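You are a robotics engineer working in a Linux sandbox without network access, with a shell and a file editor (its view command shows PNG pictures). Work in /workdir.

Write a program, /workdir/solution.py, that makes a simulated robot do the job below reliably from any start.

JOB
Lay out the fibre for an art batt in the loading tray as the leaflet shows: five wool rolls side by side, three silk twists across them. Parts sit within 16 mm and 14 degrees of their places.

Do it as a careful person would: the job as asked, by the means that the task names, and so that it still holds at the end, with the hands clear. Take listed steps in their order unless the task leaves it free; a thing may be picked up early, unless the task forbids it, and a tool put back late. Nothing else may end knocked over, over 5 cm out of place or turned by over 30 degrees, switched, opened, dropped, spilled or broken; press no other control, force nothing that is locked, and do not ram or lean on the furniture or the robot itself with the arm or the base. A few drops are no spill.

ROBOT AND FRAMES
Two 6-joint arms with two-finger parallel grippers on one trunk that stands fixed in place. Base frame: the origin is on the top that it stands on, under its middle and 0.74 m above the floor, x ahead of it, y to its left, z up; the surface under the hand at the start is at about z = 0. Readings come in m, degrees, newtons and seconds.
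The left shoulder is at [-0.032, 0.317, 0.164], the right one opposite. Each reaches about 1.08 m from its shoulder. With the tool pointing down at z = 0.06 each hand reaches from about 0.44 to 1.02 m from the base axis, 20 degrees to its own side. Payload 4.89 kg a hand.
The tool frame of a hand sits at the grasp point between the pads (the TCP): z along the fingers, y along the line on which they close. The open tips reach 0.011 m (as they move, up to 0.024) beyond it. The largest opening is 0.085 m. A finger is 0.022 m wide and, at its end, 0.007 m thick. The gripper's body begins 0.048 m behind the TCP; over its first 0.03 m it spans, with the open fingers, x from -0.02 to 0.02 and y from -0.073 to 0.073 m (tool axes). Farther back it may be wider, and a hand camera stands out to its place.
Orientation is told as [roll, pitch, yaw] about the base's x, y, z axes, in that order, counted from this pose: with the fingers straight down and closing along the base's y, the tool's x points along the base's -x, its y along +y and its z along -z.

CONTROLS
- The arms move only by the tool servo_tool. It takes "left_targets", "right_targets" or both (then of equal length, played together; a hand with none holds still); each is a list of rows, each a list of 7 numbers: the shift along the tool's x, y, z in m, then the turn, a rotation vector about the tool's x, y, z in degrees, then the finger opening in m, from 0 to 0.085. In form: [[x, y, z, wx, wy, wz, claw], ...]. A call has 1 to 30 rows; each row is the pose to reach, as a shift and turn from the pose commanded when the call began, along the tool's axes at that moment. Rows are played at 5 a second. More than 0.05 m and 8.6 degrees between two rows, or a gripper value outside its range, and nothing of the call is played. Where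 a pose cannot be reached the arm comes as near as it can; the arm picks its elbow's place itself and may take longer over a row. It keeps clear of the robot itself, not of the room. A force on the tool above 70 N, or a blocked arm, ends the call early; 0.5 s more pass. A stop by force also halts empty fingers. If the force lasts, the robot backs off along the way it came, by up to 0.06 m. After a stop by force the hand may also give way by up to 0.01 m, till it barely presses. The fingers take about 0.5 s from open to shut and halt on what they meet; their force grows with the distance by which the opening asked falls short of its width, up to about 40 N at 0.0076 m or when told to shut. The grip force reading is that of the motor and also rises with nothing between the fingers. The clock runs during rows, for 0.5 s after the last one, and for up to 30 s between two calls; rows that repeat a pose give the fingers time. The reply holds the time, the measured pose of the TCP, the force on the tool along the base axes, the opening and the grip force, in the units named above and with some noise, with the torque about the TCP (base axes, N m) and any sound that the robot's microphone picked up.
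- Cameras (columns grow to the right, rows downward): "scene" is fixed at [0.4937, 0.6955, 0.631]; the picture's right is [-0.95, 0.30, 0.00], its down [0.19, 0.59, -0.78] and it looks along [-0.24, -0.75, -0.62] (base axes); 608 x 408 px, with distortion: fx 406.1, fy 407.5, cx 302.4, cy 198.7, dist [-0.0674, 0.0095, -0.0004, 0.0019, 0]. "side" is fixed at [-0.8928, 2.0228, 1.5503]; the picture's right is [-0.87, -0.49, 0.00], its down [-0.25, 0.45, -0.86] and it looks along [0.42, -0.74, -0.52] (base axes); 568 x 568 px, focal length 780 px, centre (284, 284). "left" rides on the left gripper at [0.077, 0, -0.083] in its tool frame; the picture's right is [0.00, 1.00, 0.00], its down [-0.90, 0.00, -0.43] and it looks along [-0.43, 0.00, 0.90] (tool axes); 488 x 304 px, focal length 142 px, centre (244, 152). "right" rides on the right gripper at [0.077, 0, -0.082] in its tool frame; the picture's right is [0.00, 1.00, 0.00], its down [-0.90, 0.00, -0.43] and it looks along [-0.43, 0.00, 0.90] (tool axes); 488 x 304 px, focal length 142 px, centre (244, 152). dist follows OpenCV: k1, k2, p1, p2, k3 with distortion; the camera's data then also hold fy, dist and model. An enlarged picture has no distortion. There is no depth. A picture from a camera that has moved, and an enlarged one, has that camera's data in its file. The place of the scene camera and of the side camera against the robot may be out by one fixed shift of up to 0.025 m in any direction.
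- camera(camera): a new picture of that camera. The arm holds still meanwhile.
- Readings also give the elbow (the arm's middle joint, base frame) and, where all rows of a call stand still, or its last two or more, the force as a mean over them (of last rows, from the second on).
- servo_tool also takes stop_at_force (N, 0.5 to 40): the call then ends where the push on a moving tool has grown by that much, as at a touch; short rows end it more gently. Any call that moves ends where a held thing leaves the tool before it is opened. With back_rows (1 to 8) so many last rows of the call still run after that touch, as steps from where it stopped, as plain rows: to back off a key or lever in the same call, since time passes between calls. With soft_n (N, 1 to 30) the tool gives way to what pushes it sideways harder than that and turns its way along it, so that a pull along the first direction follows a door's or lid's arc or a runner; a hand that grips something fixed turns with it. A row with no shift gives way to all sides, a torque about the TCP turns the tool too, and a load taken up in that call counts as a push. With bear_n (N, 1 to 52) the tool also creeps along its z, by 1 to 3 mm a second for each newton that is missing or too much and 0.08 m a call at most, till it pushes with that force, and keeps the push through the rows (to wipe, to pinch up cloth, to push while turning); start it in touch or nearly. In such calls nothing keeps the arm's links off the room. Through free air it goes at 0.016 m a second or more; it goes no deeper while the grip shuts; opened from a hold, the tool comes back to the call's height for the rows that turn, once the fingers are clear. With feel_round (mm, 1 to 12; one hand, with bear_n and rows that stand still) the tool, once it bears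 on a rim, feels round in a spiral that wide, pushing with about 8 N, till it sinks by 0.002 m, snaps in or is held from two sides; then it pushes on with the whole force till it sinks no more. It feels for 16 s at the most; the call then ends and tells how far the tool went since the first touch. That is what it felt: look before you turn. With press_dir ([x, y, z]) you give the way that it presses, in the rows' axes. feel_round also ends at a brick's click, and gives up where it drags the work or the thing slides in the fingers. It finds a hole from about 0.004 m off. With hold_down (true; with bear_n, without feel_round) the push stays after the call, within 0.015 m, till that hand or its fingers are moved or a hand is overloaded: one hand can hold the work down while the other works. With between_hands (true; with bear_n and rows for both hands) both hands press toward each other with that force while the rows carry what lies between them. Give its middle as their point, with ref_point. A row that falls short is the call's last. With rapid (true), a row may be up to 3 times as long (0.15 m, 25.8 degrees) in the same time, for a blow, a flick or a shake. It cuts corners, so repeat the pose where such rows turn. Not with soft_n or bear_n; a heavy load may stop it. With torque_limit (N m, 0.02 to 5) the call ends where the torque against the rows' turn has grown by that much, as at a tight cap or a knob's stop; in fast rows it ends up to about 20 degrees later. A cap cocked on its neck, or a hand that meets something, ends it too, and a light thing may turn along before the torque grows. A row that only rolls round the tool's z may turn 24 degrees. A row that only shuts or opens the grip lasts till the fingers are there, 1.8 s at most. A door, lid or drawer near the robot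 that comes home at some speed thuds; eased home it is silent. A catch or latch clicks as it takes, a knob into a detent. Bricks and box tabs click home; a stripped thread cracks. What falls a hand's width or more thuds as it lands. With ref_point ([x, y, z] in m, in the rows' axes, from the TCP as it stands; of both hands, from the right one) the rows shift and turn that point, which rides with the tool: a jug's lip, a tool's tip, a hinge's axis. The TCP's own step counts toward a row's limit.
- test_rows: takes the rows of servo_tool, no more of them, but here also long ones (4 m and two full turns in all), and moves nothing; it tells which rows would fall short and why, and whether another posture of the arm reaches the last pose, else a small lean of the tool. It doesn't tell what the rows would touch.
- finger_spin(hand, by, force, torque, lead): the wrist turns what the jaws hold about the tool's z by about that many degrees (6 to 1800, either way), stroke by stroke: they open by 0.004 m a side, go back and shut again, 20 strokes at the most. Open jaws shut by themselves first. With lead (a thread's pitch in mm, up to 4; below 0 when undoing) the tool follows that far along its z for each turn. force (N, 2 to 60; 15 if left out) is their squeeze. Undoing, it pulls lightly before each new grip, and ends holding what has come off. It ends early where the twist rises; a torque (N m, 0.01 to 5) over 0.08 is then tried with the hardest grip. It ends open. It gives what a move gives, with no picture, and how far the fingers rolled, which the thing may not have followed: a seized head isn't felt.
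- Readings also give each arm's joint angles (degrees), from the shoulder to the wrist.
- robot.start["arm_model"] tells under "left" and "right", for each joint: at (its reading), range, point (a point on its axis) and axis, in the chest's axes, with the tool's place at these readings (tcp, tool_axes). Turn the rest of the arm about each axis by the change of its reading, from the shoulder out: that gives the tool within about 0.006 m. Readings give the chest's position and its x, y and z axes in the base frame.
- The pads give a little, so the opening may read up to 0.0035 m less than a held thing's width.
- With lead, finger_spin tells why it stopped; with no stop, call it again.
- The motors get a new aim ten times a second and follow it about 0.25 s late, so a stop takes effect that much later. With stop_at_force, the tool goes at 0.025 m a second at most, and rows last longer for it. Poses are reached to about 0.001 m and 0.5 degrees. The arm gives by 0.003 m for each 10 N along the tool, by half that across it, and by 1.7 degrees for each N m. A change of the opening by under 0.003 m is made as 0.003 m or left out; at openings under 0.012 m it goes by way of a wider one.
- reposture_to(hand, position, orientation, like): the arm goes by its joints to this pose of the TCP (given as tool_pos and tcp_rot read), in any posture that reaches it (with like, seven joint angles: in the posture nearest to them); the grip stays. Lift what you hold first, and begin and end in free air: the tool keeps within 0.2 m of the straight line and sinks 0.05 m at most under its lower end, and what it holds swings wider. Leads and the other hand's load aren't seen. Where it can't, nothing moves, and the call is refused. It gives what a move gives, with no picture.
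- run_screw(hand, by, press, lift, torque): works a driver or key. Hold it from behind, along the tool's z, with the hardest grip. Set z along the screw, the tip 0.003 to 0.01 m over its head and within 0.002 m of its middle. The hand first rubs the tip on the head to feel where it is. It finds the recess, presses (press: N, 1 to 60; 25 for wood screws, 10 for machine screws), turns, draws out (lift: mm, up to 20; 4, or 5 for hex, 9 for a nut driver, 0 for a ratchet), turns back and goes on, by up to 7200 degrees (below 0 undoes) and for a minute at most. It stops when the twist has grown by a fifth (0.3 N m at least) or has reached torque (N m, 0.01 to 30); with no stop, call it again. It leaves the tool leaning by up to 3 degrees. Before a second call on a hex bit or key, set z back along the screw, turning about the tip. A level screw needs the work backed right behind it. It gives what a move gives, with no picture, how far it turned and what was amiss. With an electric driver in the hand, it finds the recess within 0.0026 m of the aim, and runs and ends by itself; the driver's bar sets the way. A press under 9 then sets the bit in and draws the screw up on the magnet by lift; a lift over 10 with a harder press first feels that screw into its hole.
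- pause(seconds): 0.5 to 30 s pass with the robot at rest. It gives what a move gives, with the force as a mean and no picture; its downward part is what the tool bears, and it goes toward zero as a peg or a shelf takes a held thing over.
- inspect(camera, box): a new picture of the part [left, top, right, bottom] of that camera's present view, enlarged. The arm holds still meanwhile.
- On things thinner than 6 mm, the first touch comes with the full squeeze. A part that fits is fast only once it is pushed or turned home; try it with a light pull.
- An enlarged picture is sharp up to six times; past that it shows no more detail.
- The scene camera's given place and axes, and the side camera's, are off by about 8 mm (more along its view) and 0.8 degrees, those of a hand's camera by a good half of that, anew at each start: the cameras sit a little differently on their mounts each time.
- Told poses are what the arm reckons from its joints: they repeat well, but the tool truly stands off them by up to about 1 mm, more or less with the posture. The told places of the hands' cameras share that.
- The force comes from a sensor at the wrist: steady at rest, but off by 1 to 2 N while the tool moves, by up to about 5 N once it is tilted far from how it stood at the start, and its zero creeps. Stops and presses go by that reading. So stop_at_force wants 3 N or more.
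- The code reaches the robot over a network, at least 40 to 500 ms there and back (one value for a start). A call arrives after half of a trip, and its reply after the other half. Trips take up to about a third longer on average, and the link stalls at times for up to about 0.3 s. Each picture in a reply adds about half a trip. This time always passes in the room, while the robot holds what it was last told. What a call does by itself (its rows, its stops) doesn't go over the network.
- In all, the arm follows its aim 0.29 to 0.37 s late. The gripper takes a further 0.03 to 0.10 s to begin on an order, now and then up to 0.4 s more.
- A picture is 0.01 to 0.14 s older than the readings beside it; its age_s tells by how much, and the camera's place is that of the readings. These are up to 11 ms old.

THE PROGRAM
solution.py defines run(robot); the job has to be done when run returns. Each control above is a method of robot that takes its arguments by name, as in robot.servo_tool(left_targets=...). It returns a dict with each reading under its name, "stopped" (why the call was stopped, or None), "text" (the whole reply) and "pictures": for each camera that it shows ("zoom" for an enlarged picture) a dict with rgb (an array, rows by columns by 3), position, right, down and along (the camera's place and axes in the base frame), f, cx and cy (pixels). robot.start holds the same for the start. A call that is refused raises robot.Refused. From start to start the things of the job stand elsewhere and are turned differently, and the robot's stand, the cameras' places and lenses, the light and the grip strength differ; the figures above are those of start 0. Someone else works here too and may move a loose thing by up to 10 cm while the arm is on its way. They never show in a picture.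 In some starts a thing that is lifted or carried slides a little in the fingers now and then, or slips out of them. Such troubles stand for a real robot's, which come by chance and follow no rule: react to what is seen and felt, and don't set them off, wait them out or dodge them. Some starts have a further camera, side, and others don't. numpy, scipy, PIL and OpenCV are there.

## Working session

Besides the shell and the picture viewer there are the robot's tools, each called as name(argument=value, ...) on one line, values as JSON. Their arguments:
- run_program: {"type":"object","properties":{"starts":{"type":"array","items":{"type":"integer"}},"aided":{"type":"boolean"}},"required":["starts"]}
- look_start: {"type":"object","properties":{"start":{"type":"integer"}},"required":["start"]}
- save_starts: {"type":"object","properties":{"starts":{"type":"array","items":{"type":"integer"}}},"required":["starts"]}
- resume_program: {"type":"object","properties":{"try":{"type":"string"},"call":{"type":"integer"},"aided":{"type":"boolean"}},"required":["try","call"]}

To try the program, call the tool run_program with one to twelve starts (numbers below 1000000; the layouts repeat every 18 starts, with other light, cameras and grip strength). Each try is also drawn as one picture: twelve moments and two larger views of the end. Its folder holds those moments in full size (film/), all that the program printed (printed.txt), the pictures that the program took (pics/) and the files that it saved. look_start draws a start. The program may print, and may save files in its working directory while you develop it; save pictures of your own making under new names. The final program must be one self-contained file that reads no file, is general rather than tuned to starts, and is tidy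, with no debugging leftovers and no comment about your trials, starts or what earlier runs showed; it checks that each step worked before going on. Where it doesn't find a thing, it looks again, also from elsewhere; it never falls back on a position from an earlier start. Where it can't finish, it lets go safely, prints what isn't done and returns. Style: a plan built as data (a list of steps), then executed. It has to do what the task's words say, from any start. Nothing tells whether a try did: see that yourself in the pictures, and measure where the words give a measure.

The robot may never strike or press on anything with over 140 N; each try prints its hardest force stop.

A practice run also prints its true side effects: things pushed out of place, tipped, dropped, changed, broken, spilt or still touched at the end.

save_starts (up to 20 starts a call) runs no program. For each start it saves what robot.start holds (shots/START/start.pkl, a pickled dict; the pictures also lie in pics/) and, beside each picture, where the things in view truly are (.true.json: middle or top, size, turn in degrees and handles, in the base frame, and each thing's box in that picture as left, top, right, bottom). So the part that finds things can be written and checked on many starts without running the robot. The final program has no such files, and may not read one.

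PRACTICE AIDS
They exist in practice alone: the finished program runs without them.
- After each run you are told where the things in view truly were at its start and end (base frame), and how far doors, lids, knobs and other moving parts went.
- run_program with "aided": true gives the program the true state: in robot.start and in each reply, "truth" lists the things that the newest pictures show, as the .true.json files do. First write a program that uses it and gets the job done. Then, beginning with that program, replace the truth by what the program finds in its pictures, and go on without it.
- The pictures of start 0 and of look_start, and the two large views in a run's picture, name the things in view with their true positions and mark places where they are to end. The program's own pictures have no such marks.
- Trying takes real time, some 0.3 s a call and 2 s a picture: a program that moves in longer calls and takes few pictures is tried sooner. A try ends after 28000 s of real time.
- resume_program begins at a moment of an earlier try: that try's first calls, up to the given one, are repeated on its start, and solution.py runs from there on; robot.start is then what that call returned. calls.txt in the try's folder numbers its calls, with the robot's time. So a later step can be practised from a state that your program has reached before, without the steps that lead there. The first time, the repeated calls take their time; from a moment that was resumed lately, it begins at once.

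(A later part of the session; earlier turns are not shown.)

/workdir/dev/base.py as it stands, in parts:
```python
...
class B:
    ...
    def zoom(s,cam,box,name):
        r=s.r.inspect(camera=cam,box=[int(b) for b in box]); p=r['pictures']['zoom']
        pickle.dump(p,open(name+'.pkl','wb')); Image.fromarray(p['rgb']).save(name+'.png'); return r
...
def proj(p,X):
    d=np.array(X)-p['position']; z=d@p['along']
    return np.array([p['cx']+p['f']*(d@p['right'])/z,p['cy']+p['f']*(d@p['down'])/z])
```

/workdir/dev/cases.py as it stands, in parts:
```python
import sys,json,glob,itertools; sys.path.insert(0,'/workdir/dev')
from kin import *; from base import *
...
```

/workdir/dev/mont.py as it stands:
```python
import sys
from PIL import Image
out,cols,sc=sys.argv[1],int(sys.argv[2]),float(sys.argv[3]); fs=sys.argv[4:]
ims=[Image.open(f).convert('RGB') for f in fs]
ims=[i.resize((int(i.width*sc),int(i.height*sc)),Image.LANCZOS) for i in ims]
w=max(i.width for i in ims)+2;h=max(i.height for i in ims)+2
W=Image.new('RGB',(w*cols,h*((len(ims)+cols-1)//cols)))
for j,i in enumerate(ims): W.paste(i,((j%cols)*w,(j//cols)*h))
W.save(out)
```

```bash
cd /workdir/runs/006_start5; cut -c1-150 printed.txt | head -95; python3 ../../dev/mont.py ../../pics/m.png 4 1 cream_{hover,down,held,over,set,done}.png purple_{hover,down,held,over,set,done}.png
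```

```text
<class 'list'> ['white', 'cream', 'yellow', 'orange', 'red', 'purple', 'teal', 'pink', 'blue', 'art', 'second']
a 1.8 [0.3494, 0.1098, 0.1499] [-0.2, 0.0, -0.1] [0.4, 0.0, 0.9] 0.0853 0.2 None
a2 2.9 [0.3496, 0.1097, 0.1499] [0.0, 0.0, -0.1] [0.0, -0.3, 0.4] 0.0853 0.0 None
pre 8.2 [0.3501, 0.1102, 0.0356] [-0.3, 0.3, 90.0] [0.0, -0.2, 0.5] 0.0853 0.0 None
touch 0.35 0.11 0.085 12.7 [0.3503, 0.1102, 0.0105] [0.0, 0.0, 90.0] [-0.4, 0.1, 0.8] 0.0853 0.0 stopped in row 19 (left hand): the force on the tool 
  after 13.8 [0.3502, 0.1103, 0.0105] [0.0, 0.0, 90.1] [-0.6, -0.3, 0.8] 0.0853 0.1 None
pre 18.7 [0.3502, 0.1096, 0.035] [0.1, -0.1, 89.7] [-0.1, 0.0, 1.0] 0.0605 0.2 None
touch 0.35 0.11 0.06 22.1 [0.3505, 0.1098, 0.0188] [0.1, -0.1, 89.7] [-0.3, 0.3, 1.7] 0.0605 0.1 stopped in row 14 (left hand): the force on the tool 
  after 23.2 [0.3505, 0.1098, 0.0189] [0.1, -0.1, 89.7] [-0.3, 0.4, 1.2] 0.0605 0.1 None
pre 28.5 [0.3489, 0.1104, 0.0348] [-0.1, 0.0, 89.8] [0.0, -0.1, 0.6] 0.0451 0.1 None
touch 0.35 0.11 0.045 31.4 [0.3501, 0.1102, 0.0213] [0.0, 0.0, 90.3] [-0.2, -0.4, 0.9] 0.0451 0.0 stopped in row 11 (left hand): the force on the tool
  after 32.5 [0.3501, 0.1103, 0.0213] [0.0, 0.0, 90.3] [-0.1, -0.2, 1.0] 0.0451 0.0 None
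pre 37.6 [0.3499, 0.1095, 0.0348] [0.0, 0.0, 90.3] [-0.1, 0.0, 0.4] 0.0343 0.0 None
touch 0.35 0.11 0.034 40.3 [0.35, 0.1095, 0.0229] [0.0, 0.0, 90.3] [-0.1, 0.0, 0.5] 0.0343 0.0 stopped in row 11 (left hand): the force on the tool ch
  after 41.4 [0.3501, 0.1095, 0.0229] [0.0, 0.0, 90.3] [-0.4, -0.1, 0.2] 0.0343 0.0 None
pre 46.4 [0.3501, 0.11, 0.0351] [0.1, 0.0, 90.3] [0.2, 0.1, 0.5] 0.0205 0.1 None
touch 0.35 0.11 0.02 49.0 [0.3499, 0.1101, 0.0239] [0.1, 0.0, 90.3] [0.6, 0.8, 1.2] 0.0205 0.0 stopped in row 10 (left hand): the force on the tool ch
  after 50.1 [0.35, 0.1101, 0.0239] [0.1, 0.0, 90.3] [0.3, 0.5, 0.7] 0.0205 0.1 None
pre 55.3 [0.3503, 0.1094, 0.0356] [-0.1, 0.0, 90.3] [-0.5, 0.0, 0.4] 0.0 20.1 None
touch 0.35 0.11 0.0 58.1 [0.3502, 0.1095, 0.0238] [-0.1, 0.0, 90.3] [0.5, 0.3, 1.4] 0.0 20.5 stopped in row 11 (left hand): the force on the tool chan
  after 59.2 [0.3502, 0.1095, 0.0238] [-0.1, 0.0, 90.3] [0.5, 0.2, 0.8] 0.0 20.3 None
time_s: 60.4
left_tool_pos: [0.3501, 0.1103, 0.0801]
left_tcp_rot: [-0.1, 0.1, 89.8]
left_force: [0.0, 0.5, -0.5]
left_moment: [-0.07, 0.0, -0.02]
left_width: 0.0
left_grasp_force: 19.4
left_joint angles: [28.5, 2.0, 0.0, 130.9, 133.0, 90.0, 118.2]
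left_elbow: [0.0701, 0.4068, 0.5889]
right_tool_pos: [0.4315, -0.4842, 0.3358]
right_tcp_rot: [0.0, -0.1, 0.0]
right_force: [-0.1, 0.1, 0.1]
right_moment: [0.0, -0.01, 0.01]
right_width: 0.0853
right_grasp_force: 0.1
right_joint angles: [-30.7, -19.2, 0.0, 107.4, 88.2, 89.9, -30.7]
right_elbow: [-0.0569, -0.3429, 0.5649]
left joints allow a turn about the tool's z of: [290.0, -50.0]
chest position: [-0.0002, -0.0001, 0.1639]
chest axes: [[1.0, 0.0, 0.0], [0.0, 1.0, 0.0], [0.0, 0.0, 1.0]]
head pan, tilt: [-0.6, 62.7]
pre 65.7 [0.3126, -0.0331, 0.0501] [-0.3, -0.1, 0.1] [-0.3, -0.3, 0.3] 0.02 0.0 None
touch 0.312 -0.033 0.02 68.6 [0.3126, -0.0335, 0.0379] [-0.2, -0.1, 0.1] [-0.3, 0.5, 1.2] 0.02 0.6 stopped in row 12 (left hand): the force on the too
  after 69.7 [0.3126, -0.0335, 0.0379] [-0.2, -0.1, 0.1] [-0.2, 0.6, 0.8] 0.02 0.5 None
pre 75.9 [0.3123, -0.1103, 0.0499] [0.2, 0.3, 90.2] [-0.8, -0.4, 0.5] 0.02 0.1 None
touch 0.312 -0.11 0.02 78.7 [0.3123, -0.1103, 0.0375] [-0.1, 0.0, 89.9] [-0.2, 0.2, 0.8] 0.02 0.0 stopped in row 11 (left hand): the force on the tool
  after 79.8 [0.3123, -0.1103, 0.0375] [-0.1, 0.0, 89.9] [-0.3, 0.5, 0.2] 0.02 0.0 None
pre 86.1 [0.3185, 0.0526, 0.0706] [0.0, 0.1, 0.2] [-0.4, 0.6, 0.3] 0.0 22.1 None
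touch 0.318 0.0525 0.0 89.6 [0.3178, 0.0529, 0.0536] [0.0, 0.1, 0.2] [0.0, 0.0, 0.9] 0.0 17.9 stopped in row 15 (left hand): the force on the tool cha
  after 90.7 [0.3178, 0.0529, 0.0536] [0.0, 0.1, 0.2] [0.0, 0.3, 0.8] 0.0 22.7 None
pre 95.5 [0.25, 0.2005, 0.0509] [0.1, 0.0, 0.2] [0.2, 0.6, 0.4] 0.02 0.0 None
touch 0.25 0.2 0.02 99.4 [0.2504, 0.2003, 0.03] [0.1, 0.0, -0.3] [-0.3, -0.2, 0.7] 0.02 0.0 stopped in row 17 (left hand): the force on the tool chang
  after 100.5 [0.2504, 0.2003, 0.03] [0.1, 0.0, -0.3] [-0.6, -0.3, 0.5] 0.02 0.1 None
down 106.2 [0.4413, 0.238, 0.0396] [0.1, -0.1, -87.0] [-0.2, 0.4, 0.7] 0.0548 0.0 None
close 0.04 107.6 [0.4412, 0.238, 0.0395] [0.1, -0.2, -87.0] [-0.3, 0.3, 0.4] 0.04 0.1 None
close 0.036 109.2 [0.4412, 0.238, 0.0395] [0.1, -0.2, -87.0] [0.0, 0.5, 0.7] 0.0359 0.2 None
close 0.033 110.9 [0.4412, 0.238, 0.0395] [0.1, -0.1, -87.0] [-0.2, 0.6, 0.7] 0.034 2.1 None
close 0.03 111.9 [0.4412, 0.238, 0.0395] [0.1, -0.1, -87.0] [-0.5, 0.3, 1.0] 0.034 14.7 None
close 0.027 112.8 [0.4413, 0.238, 0.0396] [0.1, -0.1, -87.0] [-0.3, 0.5, 0.9] 0.034 26.9 None
close 0.024 113.8 [0.4413, 0.238, 0.0396] [0.1, -0.1, -87.0] [-0.1, 0.4, 1.2] 0.034 27.3 None
up 115.0 [0.4411, 0.2361, 0.12] [0.1, -0.2, -86.9] [-0.4, 0.6, -0.4] 0.034 26.7 None
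{'name': 'cream wool roll', 'centre': [0.441, 0.235, 0.1], 'size': [0.139, 0.034, 0.026], 'yaw': 93.0, 'tilt': 0, 'foot_top_z': [0.087, 0.113]}
{'name': 'cream wool roll', 'centre': [0.393, -0.045, 0.096], 'size': [0.139, 0.034, 0.026], 'yaw': -94.0, 'tilt': 0, 'foot_top_z': [0.082, 0.109]}
pre 121.9 [0.3935, -0.0465, 0.0647] [-0.2, 0.1, 86.2] [-0.1, 0.5, 0.5] 0.034 26.3 None
set 124.9 [0.3932, -0.0465, 0.051] [-0.2, 0.0, 86.3] [-0.8, 0.1, 1.0] 0.034 26.9 stopped in row 12 (left hand): the force on the tool changed by as mu
{'name': 'cream wool roll', 'centre': [0.394, -0.045, 0.028], 'size': [0.139, 0.034, 0.026], 'yaw': -94.0, 'tilt': 1, 'foot_top_z': [0.015, 0.042]}
open 126.4 [0.3929, -0.0462, 0.0507] [-0.1, 0.0, 85.8] [-2.3, 1.5, 0.0] 0.0389 0.0 None
[ 0.3932422  -0.04670054  0.        ] 86.0 {'name': 'cream wool roll', 'centre': [0.394, -0.045, 0.027], 'size': [0.139, 0.034, 0.026], 'yaw': -94.0, 
down 132.3 [0.4202, 0.3667, 0.039] [0.5, 0.1, -0.3] [-0.1, 0.0, 0.3] 0.0548 0.1 None
close 0.04 133.7 [0.4202, 0.3668, 0.0394] [0.5, 0.1, -0.3] [-0.1, 0.2, 0.7] 0.04 0.0 None
close 0.036 135.4 [0.4202, 0.3668, 0.0394] [0.5, 0.1, -0.3] [0.0, 0.3, 0.6] 0.0359 0.1 None
close 0.033 136.3 [0.4202, 0.3668, 0.0394] [0.5, 0.1, -0.3] [-0.4, 0.3, 0.4] 0.034 2.2 None
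close 0.03 137.6 [0.4202, 0.3668, 0.0394] [0.5, 0.1, -0.3] [-0.5, 0.1, 0.3] 0.034 14.9 None
up 138.7 [0.4202, 0.3658, 0.1199] [0.0, -0.1, 0.2] [-0.1, -0.3, 0.1] 0.034 14.9 None
{'name': 'orange wool roll', 'centre': [0.42, 0.366, 0.1], 'size': [0.139, 0.034, 0.026], 'yaw': 0.0, 'tilt': 1, 'foot_top_z': [0.086, 0.113]}
{'name': 'orange wool roll', 'centre': [0.351, -0.043, 0.099], 'size': [0.139, 0.034, 0.026], 'yaw': 86.0, 'tilt': 1, 'foot_top_z': [0.086, 0.113]}
pre 143.3 [0.3529, -0.0443, 0.0657] [-0.2, -0.1, 85.9] [-0.1, 0.4, 0.6] 0.034 15.1 None
set 146.1 [0.3525, -0.0441, 0.0541] [-0.2, -0.1, 85.9] [-1.0, 0.6, 1.5] 0.034 14.9 stopped in row 11 (left hand): the force on the tool changed by as 
{'name': 'orange wool roll', 'centre': [0.353, -0.044, 0.034], 'size': [0.139, 0.034, 0.026], 'yaw': 86.0, 'tilt': 1, 'foot_top_z': [0.02, 0.047]}
open 147.6 [0.3525, -0.0441, 0.054] [-0.2, -0.1, 85.9] [-0.5, 0.8, 0.7] 0.0392 0.0 None
[ 0.35234207 -0.04384053  0.        ] 86.0 {'name': 'orange wool roll', 'centre': [0.353, -0.044, 0.027], 'size': [0.139, 0.034, 0.026], 'yaw': 86.0, 
down 153.2 [0.3155, 0.2907, 0.0396] [0.3, 0.2, 6.1] [-0.3, 0.0, 0.5] 0.0551 0.0 None
close 0.04 154.8 [0.3155, 0.2907, 0.0396] [0.3, 0.1, 6.1] [-0.8, 0.3, 0.6] 0.0405 0.0 None
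close 0.036 156.1 [0.3162, 0.2907, 0.0395] [0.3, 0.1, 6.1] [-0.8, 0.3, 0.8] 0.0365 0.1 None
close 0.033 157.8 [0.3162, 0.2907, 0.0395] [0.3, 0.1, 6.1] [-0.5, 0.8, 0.6] 0.034 1.6 None
close 0.03 159.0 [0.3162, 0.2907, 0.0395] [0.3, 0.1, 6.1] [-0.8, 0.2, 1.3] 0.034 14.4 None
up 160.2 [0.3145, 0.2897, 0.1202] [-0.1, -0.2, 6.1] [-0.9, 0.6, -0.2] 0.034 14.9 None
{'name': 'purple wool roll', 'centre': [0.313, 0.29, 0.1], 'size': [0.139, 0.034, 0.026], 'yaw': 6.0, 'tilt': 1, 'foot_top_z': [0.086, 0.113]}
{'name': 'purple wool roll', 'centre': [0.312, -0.042, 0.099], 'size': [0.139, 0.034, 0.026], 'yaw': 86.0, 'tilt': 0, 'foot_top_z': [0.086, 0.113]}
pre 164.7 [0.3117, -0.0404, 0.0647] [-0.3, -0.2, 85.9] [-0.2, -0.2, -0.1] 0.034 14.8 None
set 167.3 [0.3118, -0.0416, 0.0541] [-0.3, -0.1, 85.9] [-0.7, 0.2, 0.8] 0.034 15.1 stopped in row 10 (left hand): the force on the tool changed by as 
{'name': 'purple wool roll', 'centre': [0.312, -0.042, 0.034], 'size': [0.139, 0.034, 0.026], 'yaw': 86.0, 'tilt': 1, 'foot_top_z': [0.02, 0.047]}
open 168.8 [0.3118, -0.0407, 0.054] [-0.3, 0.2, 86.2] [-0.5, 0.1, 0.4] 0.0392 0.1 None
[ 0.31144195 -0.04098051  0.        ] 86.0 {'name': 'purple wool roll', 'centre': [0.312, -0.042, 0.027], 'size': [0.139, 0.034, 0.026], 'yaw': 86.0, 
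```

View /workdir/pics/m.png

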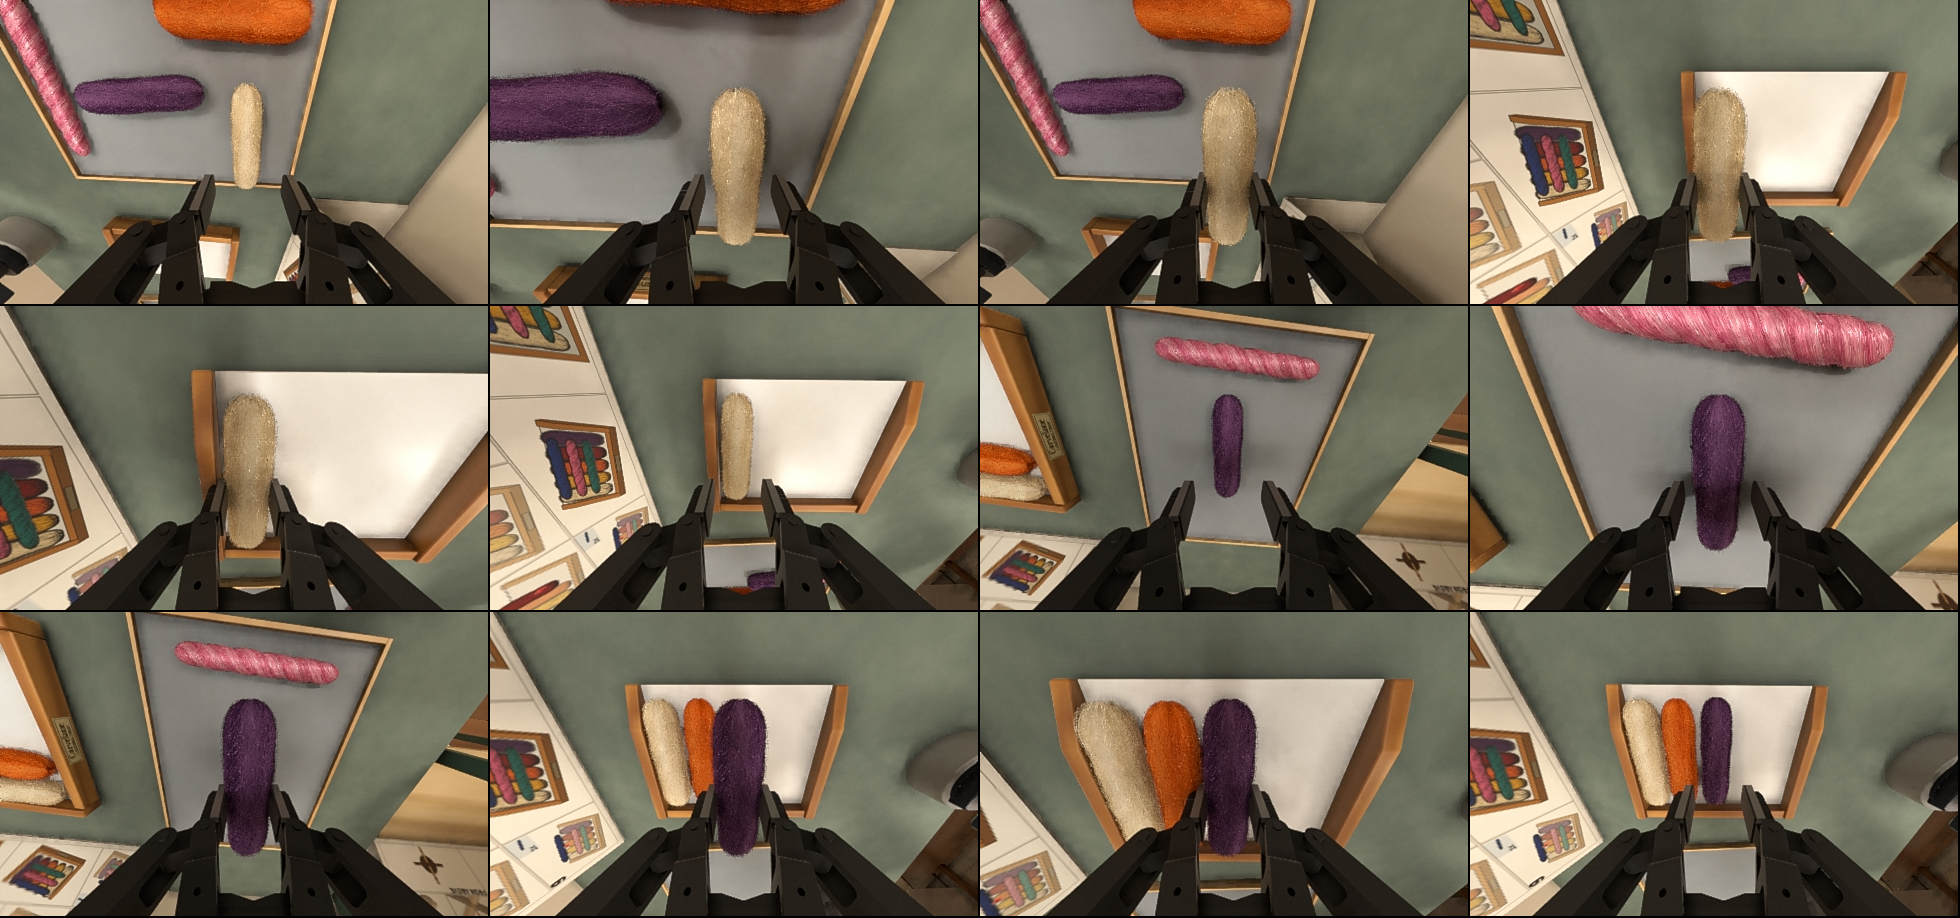

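```bash
cd /workdir; cat > dev/room.py <<'E'
import sys,pickle,cv2; sys.path.insert(0,'/workdir/dev')
from base import *
def rect(p,z,x0=-.1,x1=.9,y0=-.95,y1=.95,s=.004):
    X,Y=np.meshgrid(np.arange(x1,x0,-s),np.arange(y1,y0,-s),indexing='ij')
    d=np.stack([X,Y,np.full_like(X,z)],-1)-p['position']; zz=d@p['along']; zz[zz<.01]=.0001
    u=(d@p['right'])/zz; v=(d@p['down'])/zz
    if 'dist' in p:
        r2=np.minimum(u*u+v*v,3); k=1+p['dist'][0]*r2+p['dist'][1]*r2*r2; u,v=u*k,v*k
    return cv2.remap(p['rgb'],(p['cx']+p['f']*u-.5).astype('f4'),(p['cy']+p['f']*v-.5).astype('f4'),cv2.INTER_LINEAR)
T=[]
for i in (0,1,3,5,6,11,13,14,17):
    s=pickle.load(open(f'/workdir/shots/{i}/start.pkl','rb'))
    a=rect(s['pictures']['left'],0); b=rect(s['pictures']['right'],0); a[:,300:]=b[:,300:]
    for y in (-.8,-.7,-.6,.6,.7,.8): a[::3,int((.95-y)/.004)]=(255,0,255)
    for x in (.5,.7,.8): a[int((.9-x)/.004),::3]=(255,0,255)
    cv2.putText(a,str(i),(5,20),0,.7,(255,255,0),2); T.append(a)
Image.fromarray(np.vstack([np.hstack(T[k:k+3]) for k in (0,3,6)])).save('/workdir/pics/m.png')
# tray model overlay
p=pickle.load(open('/workdir/runs/006_start5/cream_set.pkl','rb'))
out=[]
for f in ('runs/004_start5/z3.pkl','runs/006_start5/cream_set.pkl'):
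    p=pickle.load(open('/workdir/'+f,'rb')); im=cv2.resize(p['rgb'],None,fx=2,fy=2,interpolation=cv2.INTER_CUBIC)
    y=np.radians(176); R=np.array([[np.cos(y),-np.sin(y),0],[np.sin(y),np.cos(y),0],[0,0,1]]); c=np.array([.312,-.033,0])
    E=[]
    for sx in(-1,1):
        for x in (107,121): E+= [((sx*x,-92.5,34),(sx*x,55,34)),((sx*x,55,34),(sx*x,92.5,20))]
        E+=[((sx*107,-78.5,14),(sx*107,92.5,14)),((sx*121,-92.5,0),(sx*121,92.5,0))]
    E+=[((-107,y,z),(107,y,z)) for y,z in((92.5,14),(-78.5,14),(-78.5,30),(-92.5,30))]
    for a,b in E:
        for t in np.linspace(0,1,20):
            u=proj(p,c+R@(np.array(a)*(1-t)+np.array(b)*t)/1000)*2; cv2.circle(im,tuple(int(k) for k in u),1,(0,0,255),-1)
    out.append(im)
Image.fromarray(np.hstack(out)).save('/workdir/pics/m2.png')
E
python3 dev/room.py
```

```text
(no output)
```

View /workdir/pics/m.png

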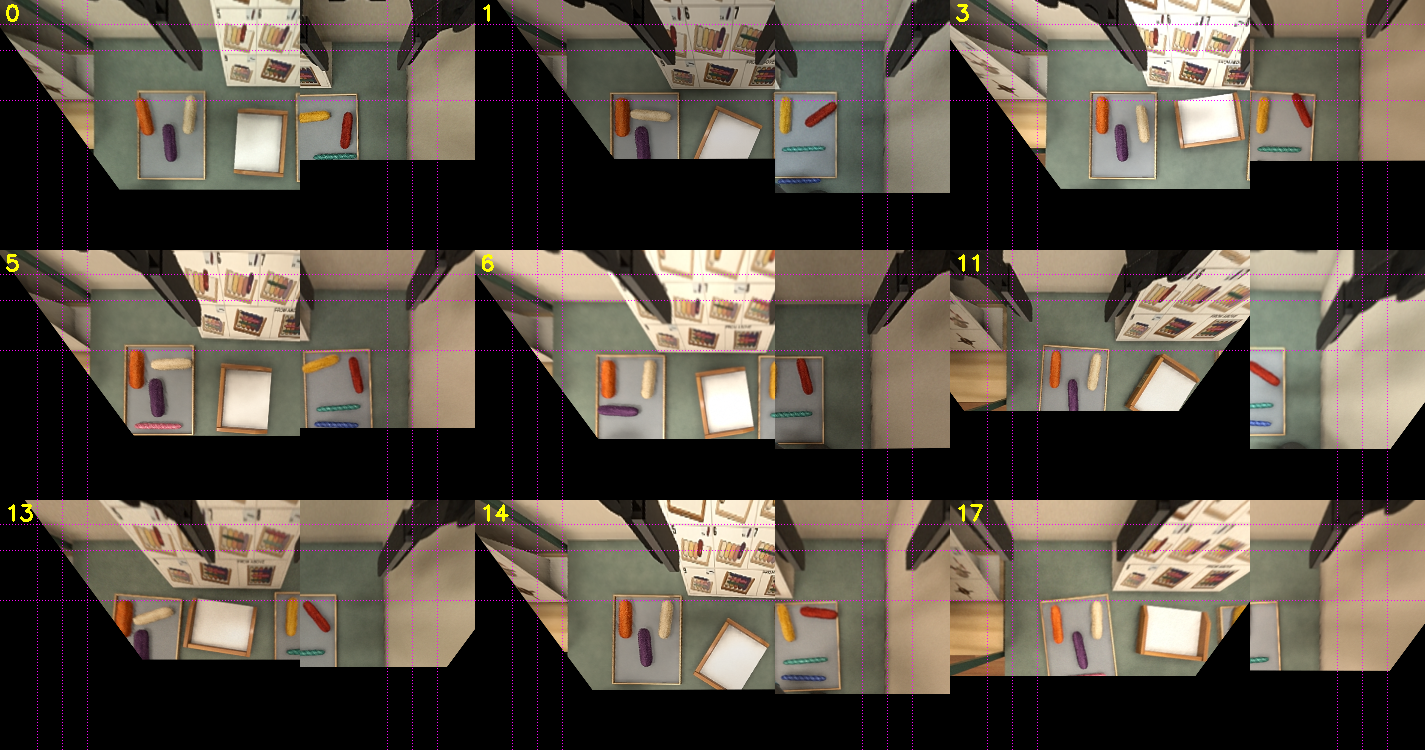

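View /workdir/pics/m2.png

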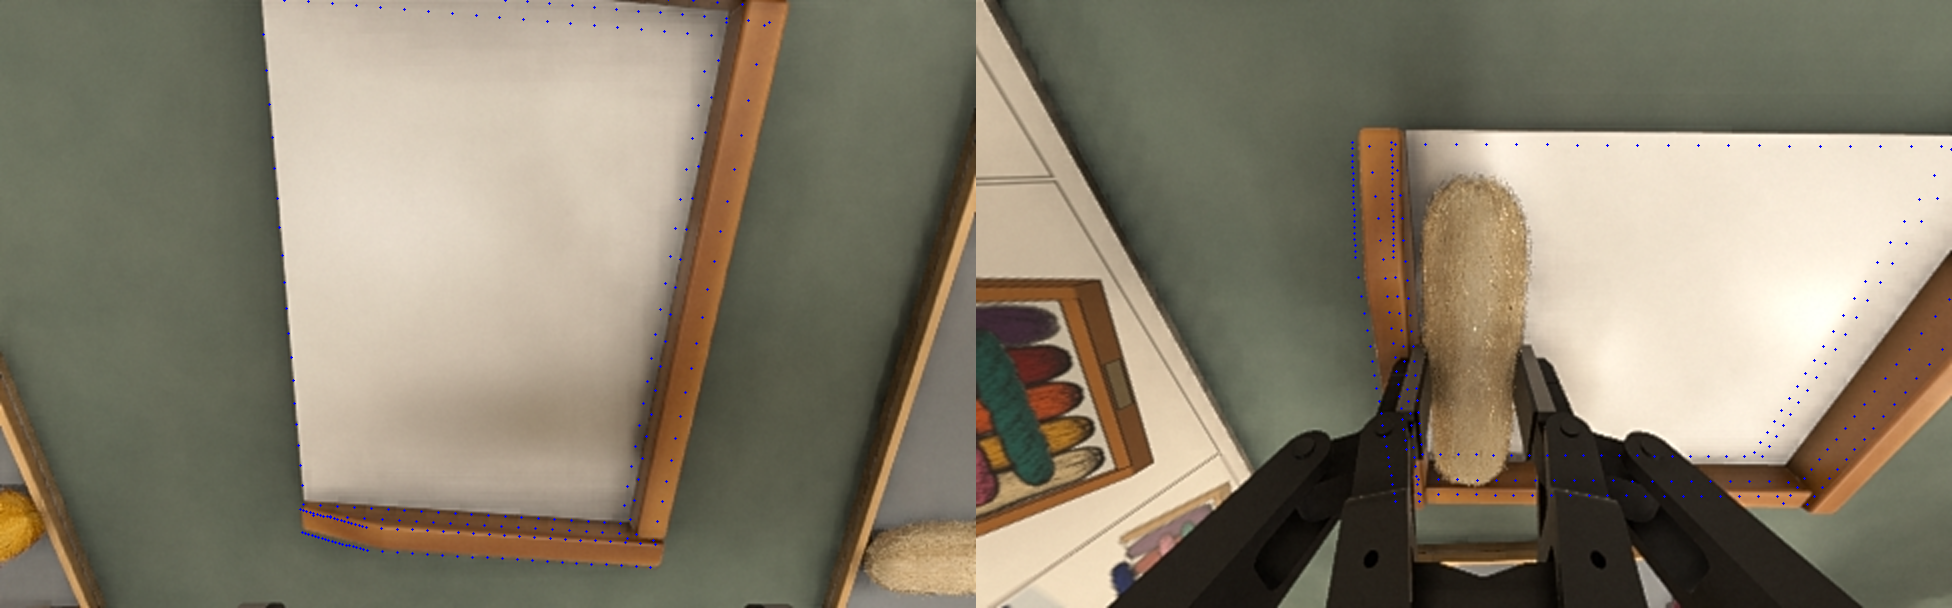

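```bash
cd /workdir; python3 dev/mont.py pics/m.png 3 1.15 shots/0/pics/000_side.png shots/7/pics/000_side.png shots/11/pics/000_side.png; python3 - <<'E'
import pickle,numpy as np
def ray(p,u,v):
    x,y=(u-p['cx'])/p['f'],(v-p['cy'])/p['f']
    if 'dist' in p:
        r2=x*x+y*y; k=1+p['dist'][0]*r2*1.05+p['dist'][1]*r2*r2; x,y=x/k,y/k
    d=p['along']+x*p['right']+y*p['down']; return p['position'],d/np.linalg.norm(d)
def tri(*rays):
    A=sum(np.eye(3)-np.outer(d,d) for o,d in rays); b=sum((np.eye(3)-np.outer(d,d))@o for o,d in rays); X=np.linalg.solve(A,b)
    return X.round(3),[round(float(np.linalg.norm(np.cross(X-o,d))),3) for o,d in rays]
def atz(r,z): o,d=r; return (o+d*(z-o[2])/d[2]).round(3)
P=pickle.load(open('/workdir/shots/0/start.pkl','rb'))['pictures']
print('leaflet top',atz(ray(P['scene'],84,70),.265),atz(ray(P['scene'],56,160),.265),'bottom',atz(ray(P['scene'],177,249),0.002))
print('post',tri(ray(P['scene'],486,388),ray(P['side'],163,332)))
P=pickle.load(open('/workdir/shots/7/start.pkl','rb'))['pictures']
for z in (.2,.3,.4): print(z,atz(ray(P['scene'],327,350),z),atz(ray(P['scene'],132,364),z))
P=pickle.load(open('/workdir/shots/5/start.pkl','rb'))['pictures']
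import pickle
p=pickle.load(open('/workdir/runs/004_start5/l0.pkl','rb'))
print(atz(ray(p,186,55),0.002),atz(ray(p,200,246),0.265))
E
```

```text
leaflet top [ 0.726 -0.415  0.265] [0.723 0.027 0.265] bottom [0.568 0.023 0.002]
post (array([0.303, 0.596, 0.297]), [0.011, 0.011])
0.2 [0.287 0.526 0.2  ] [0.748 0.526 0.2  ]
0.3 [0.296 0.571 0.3  ] [0.717 0.571 0.3  ]
0.4 [0.305 0.617 0.4  ] [0.687 0.617 0.4  ]
[ 0.531 -0.284  0.002] [ 0.676 -0.287  0.265]
```

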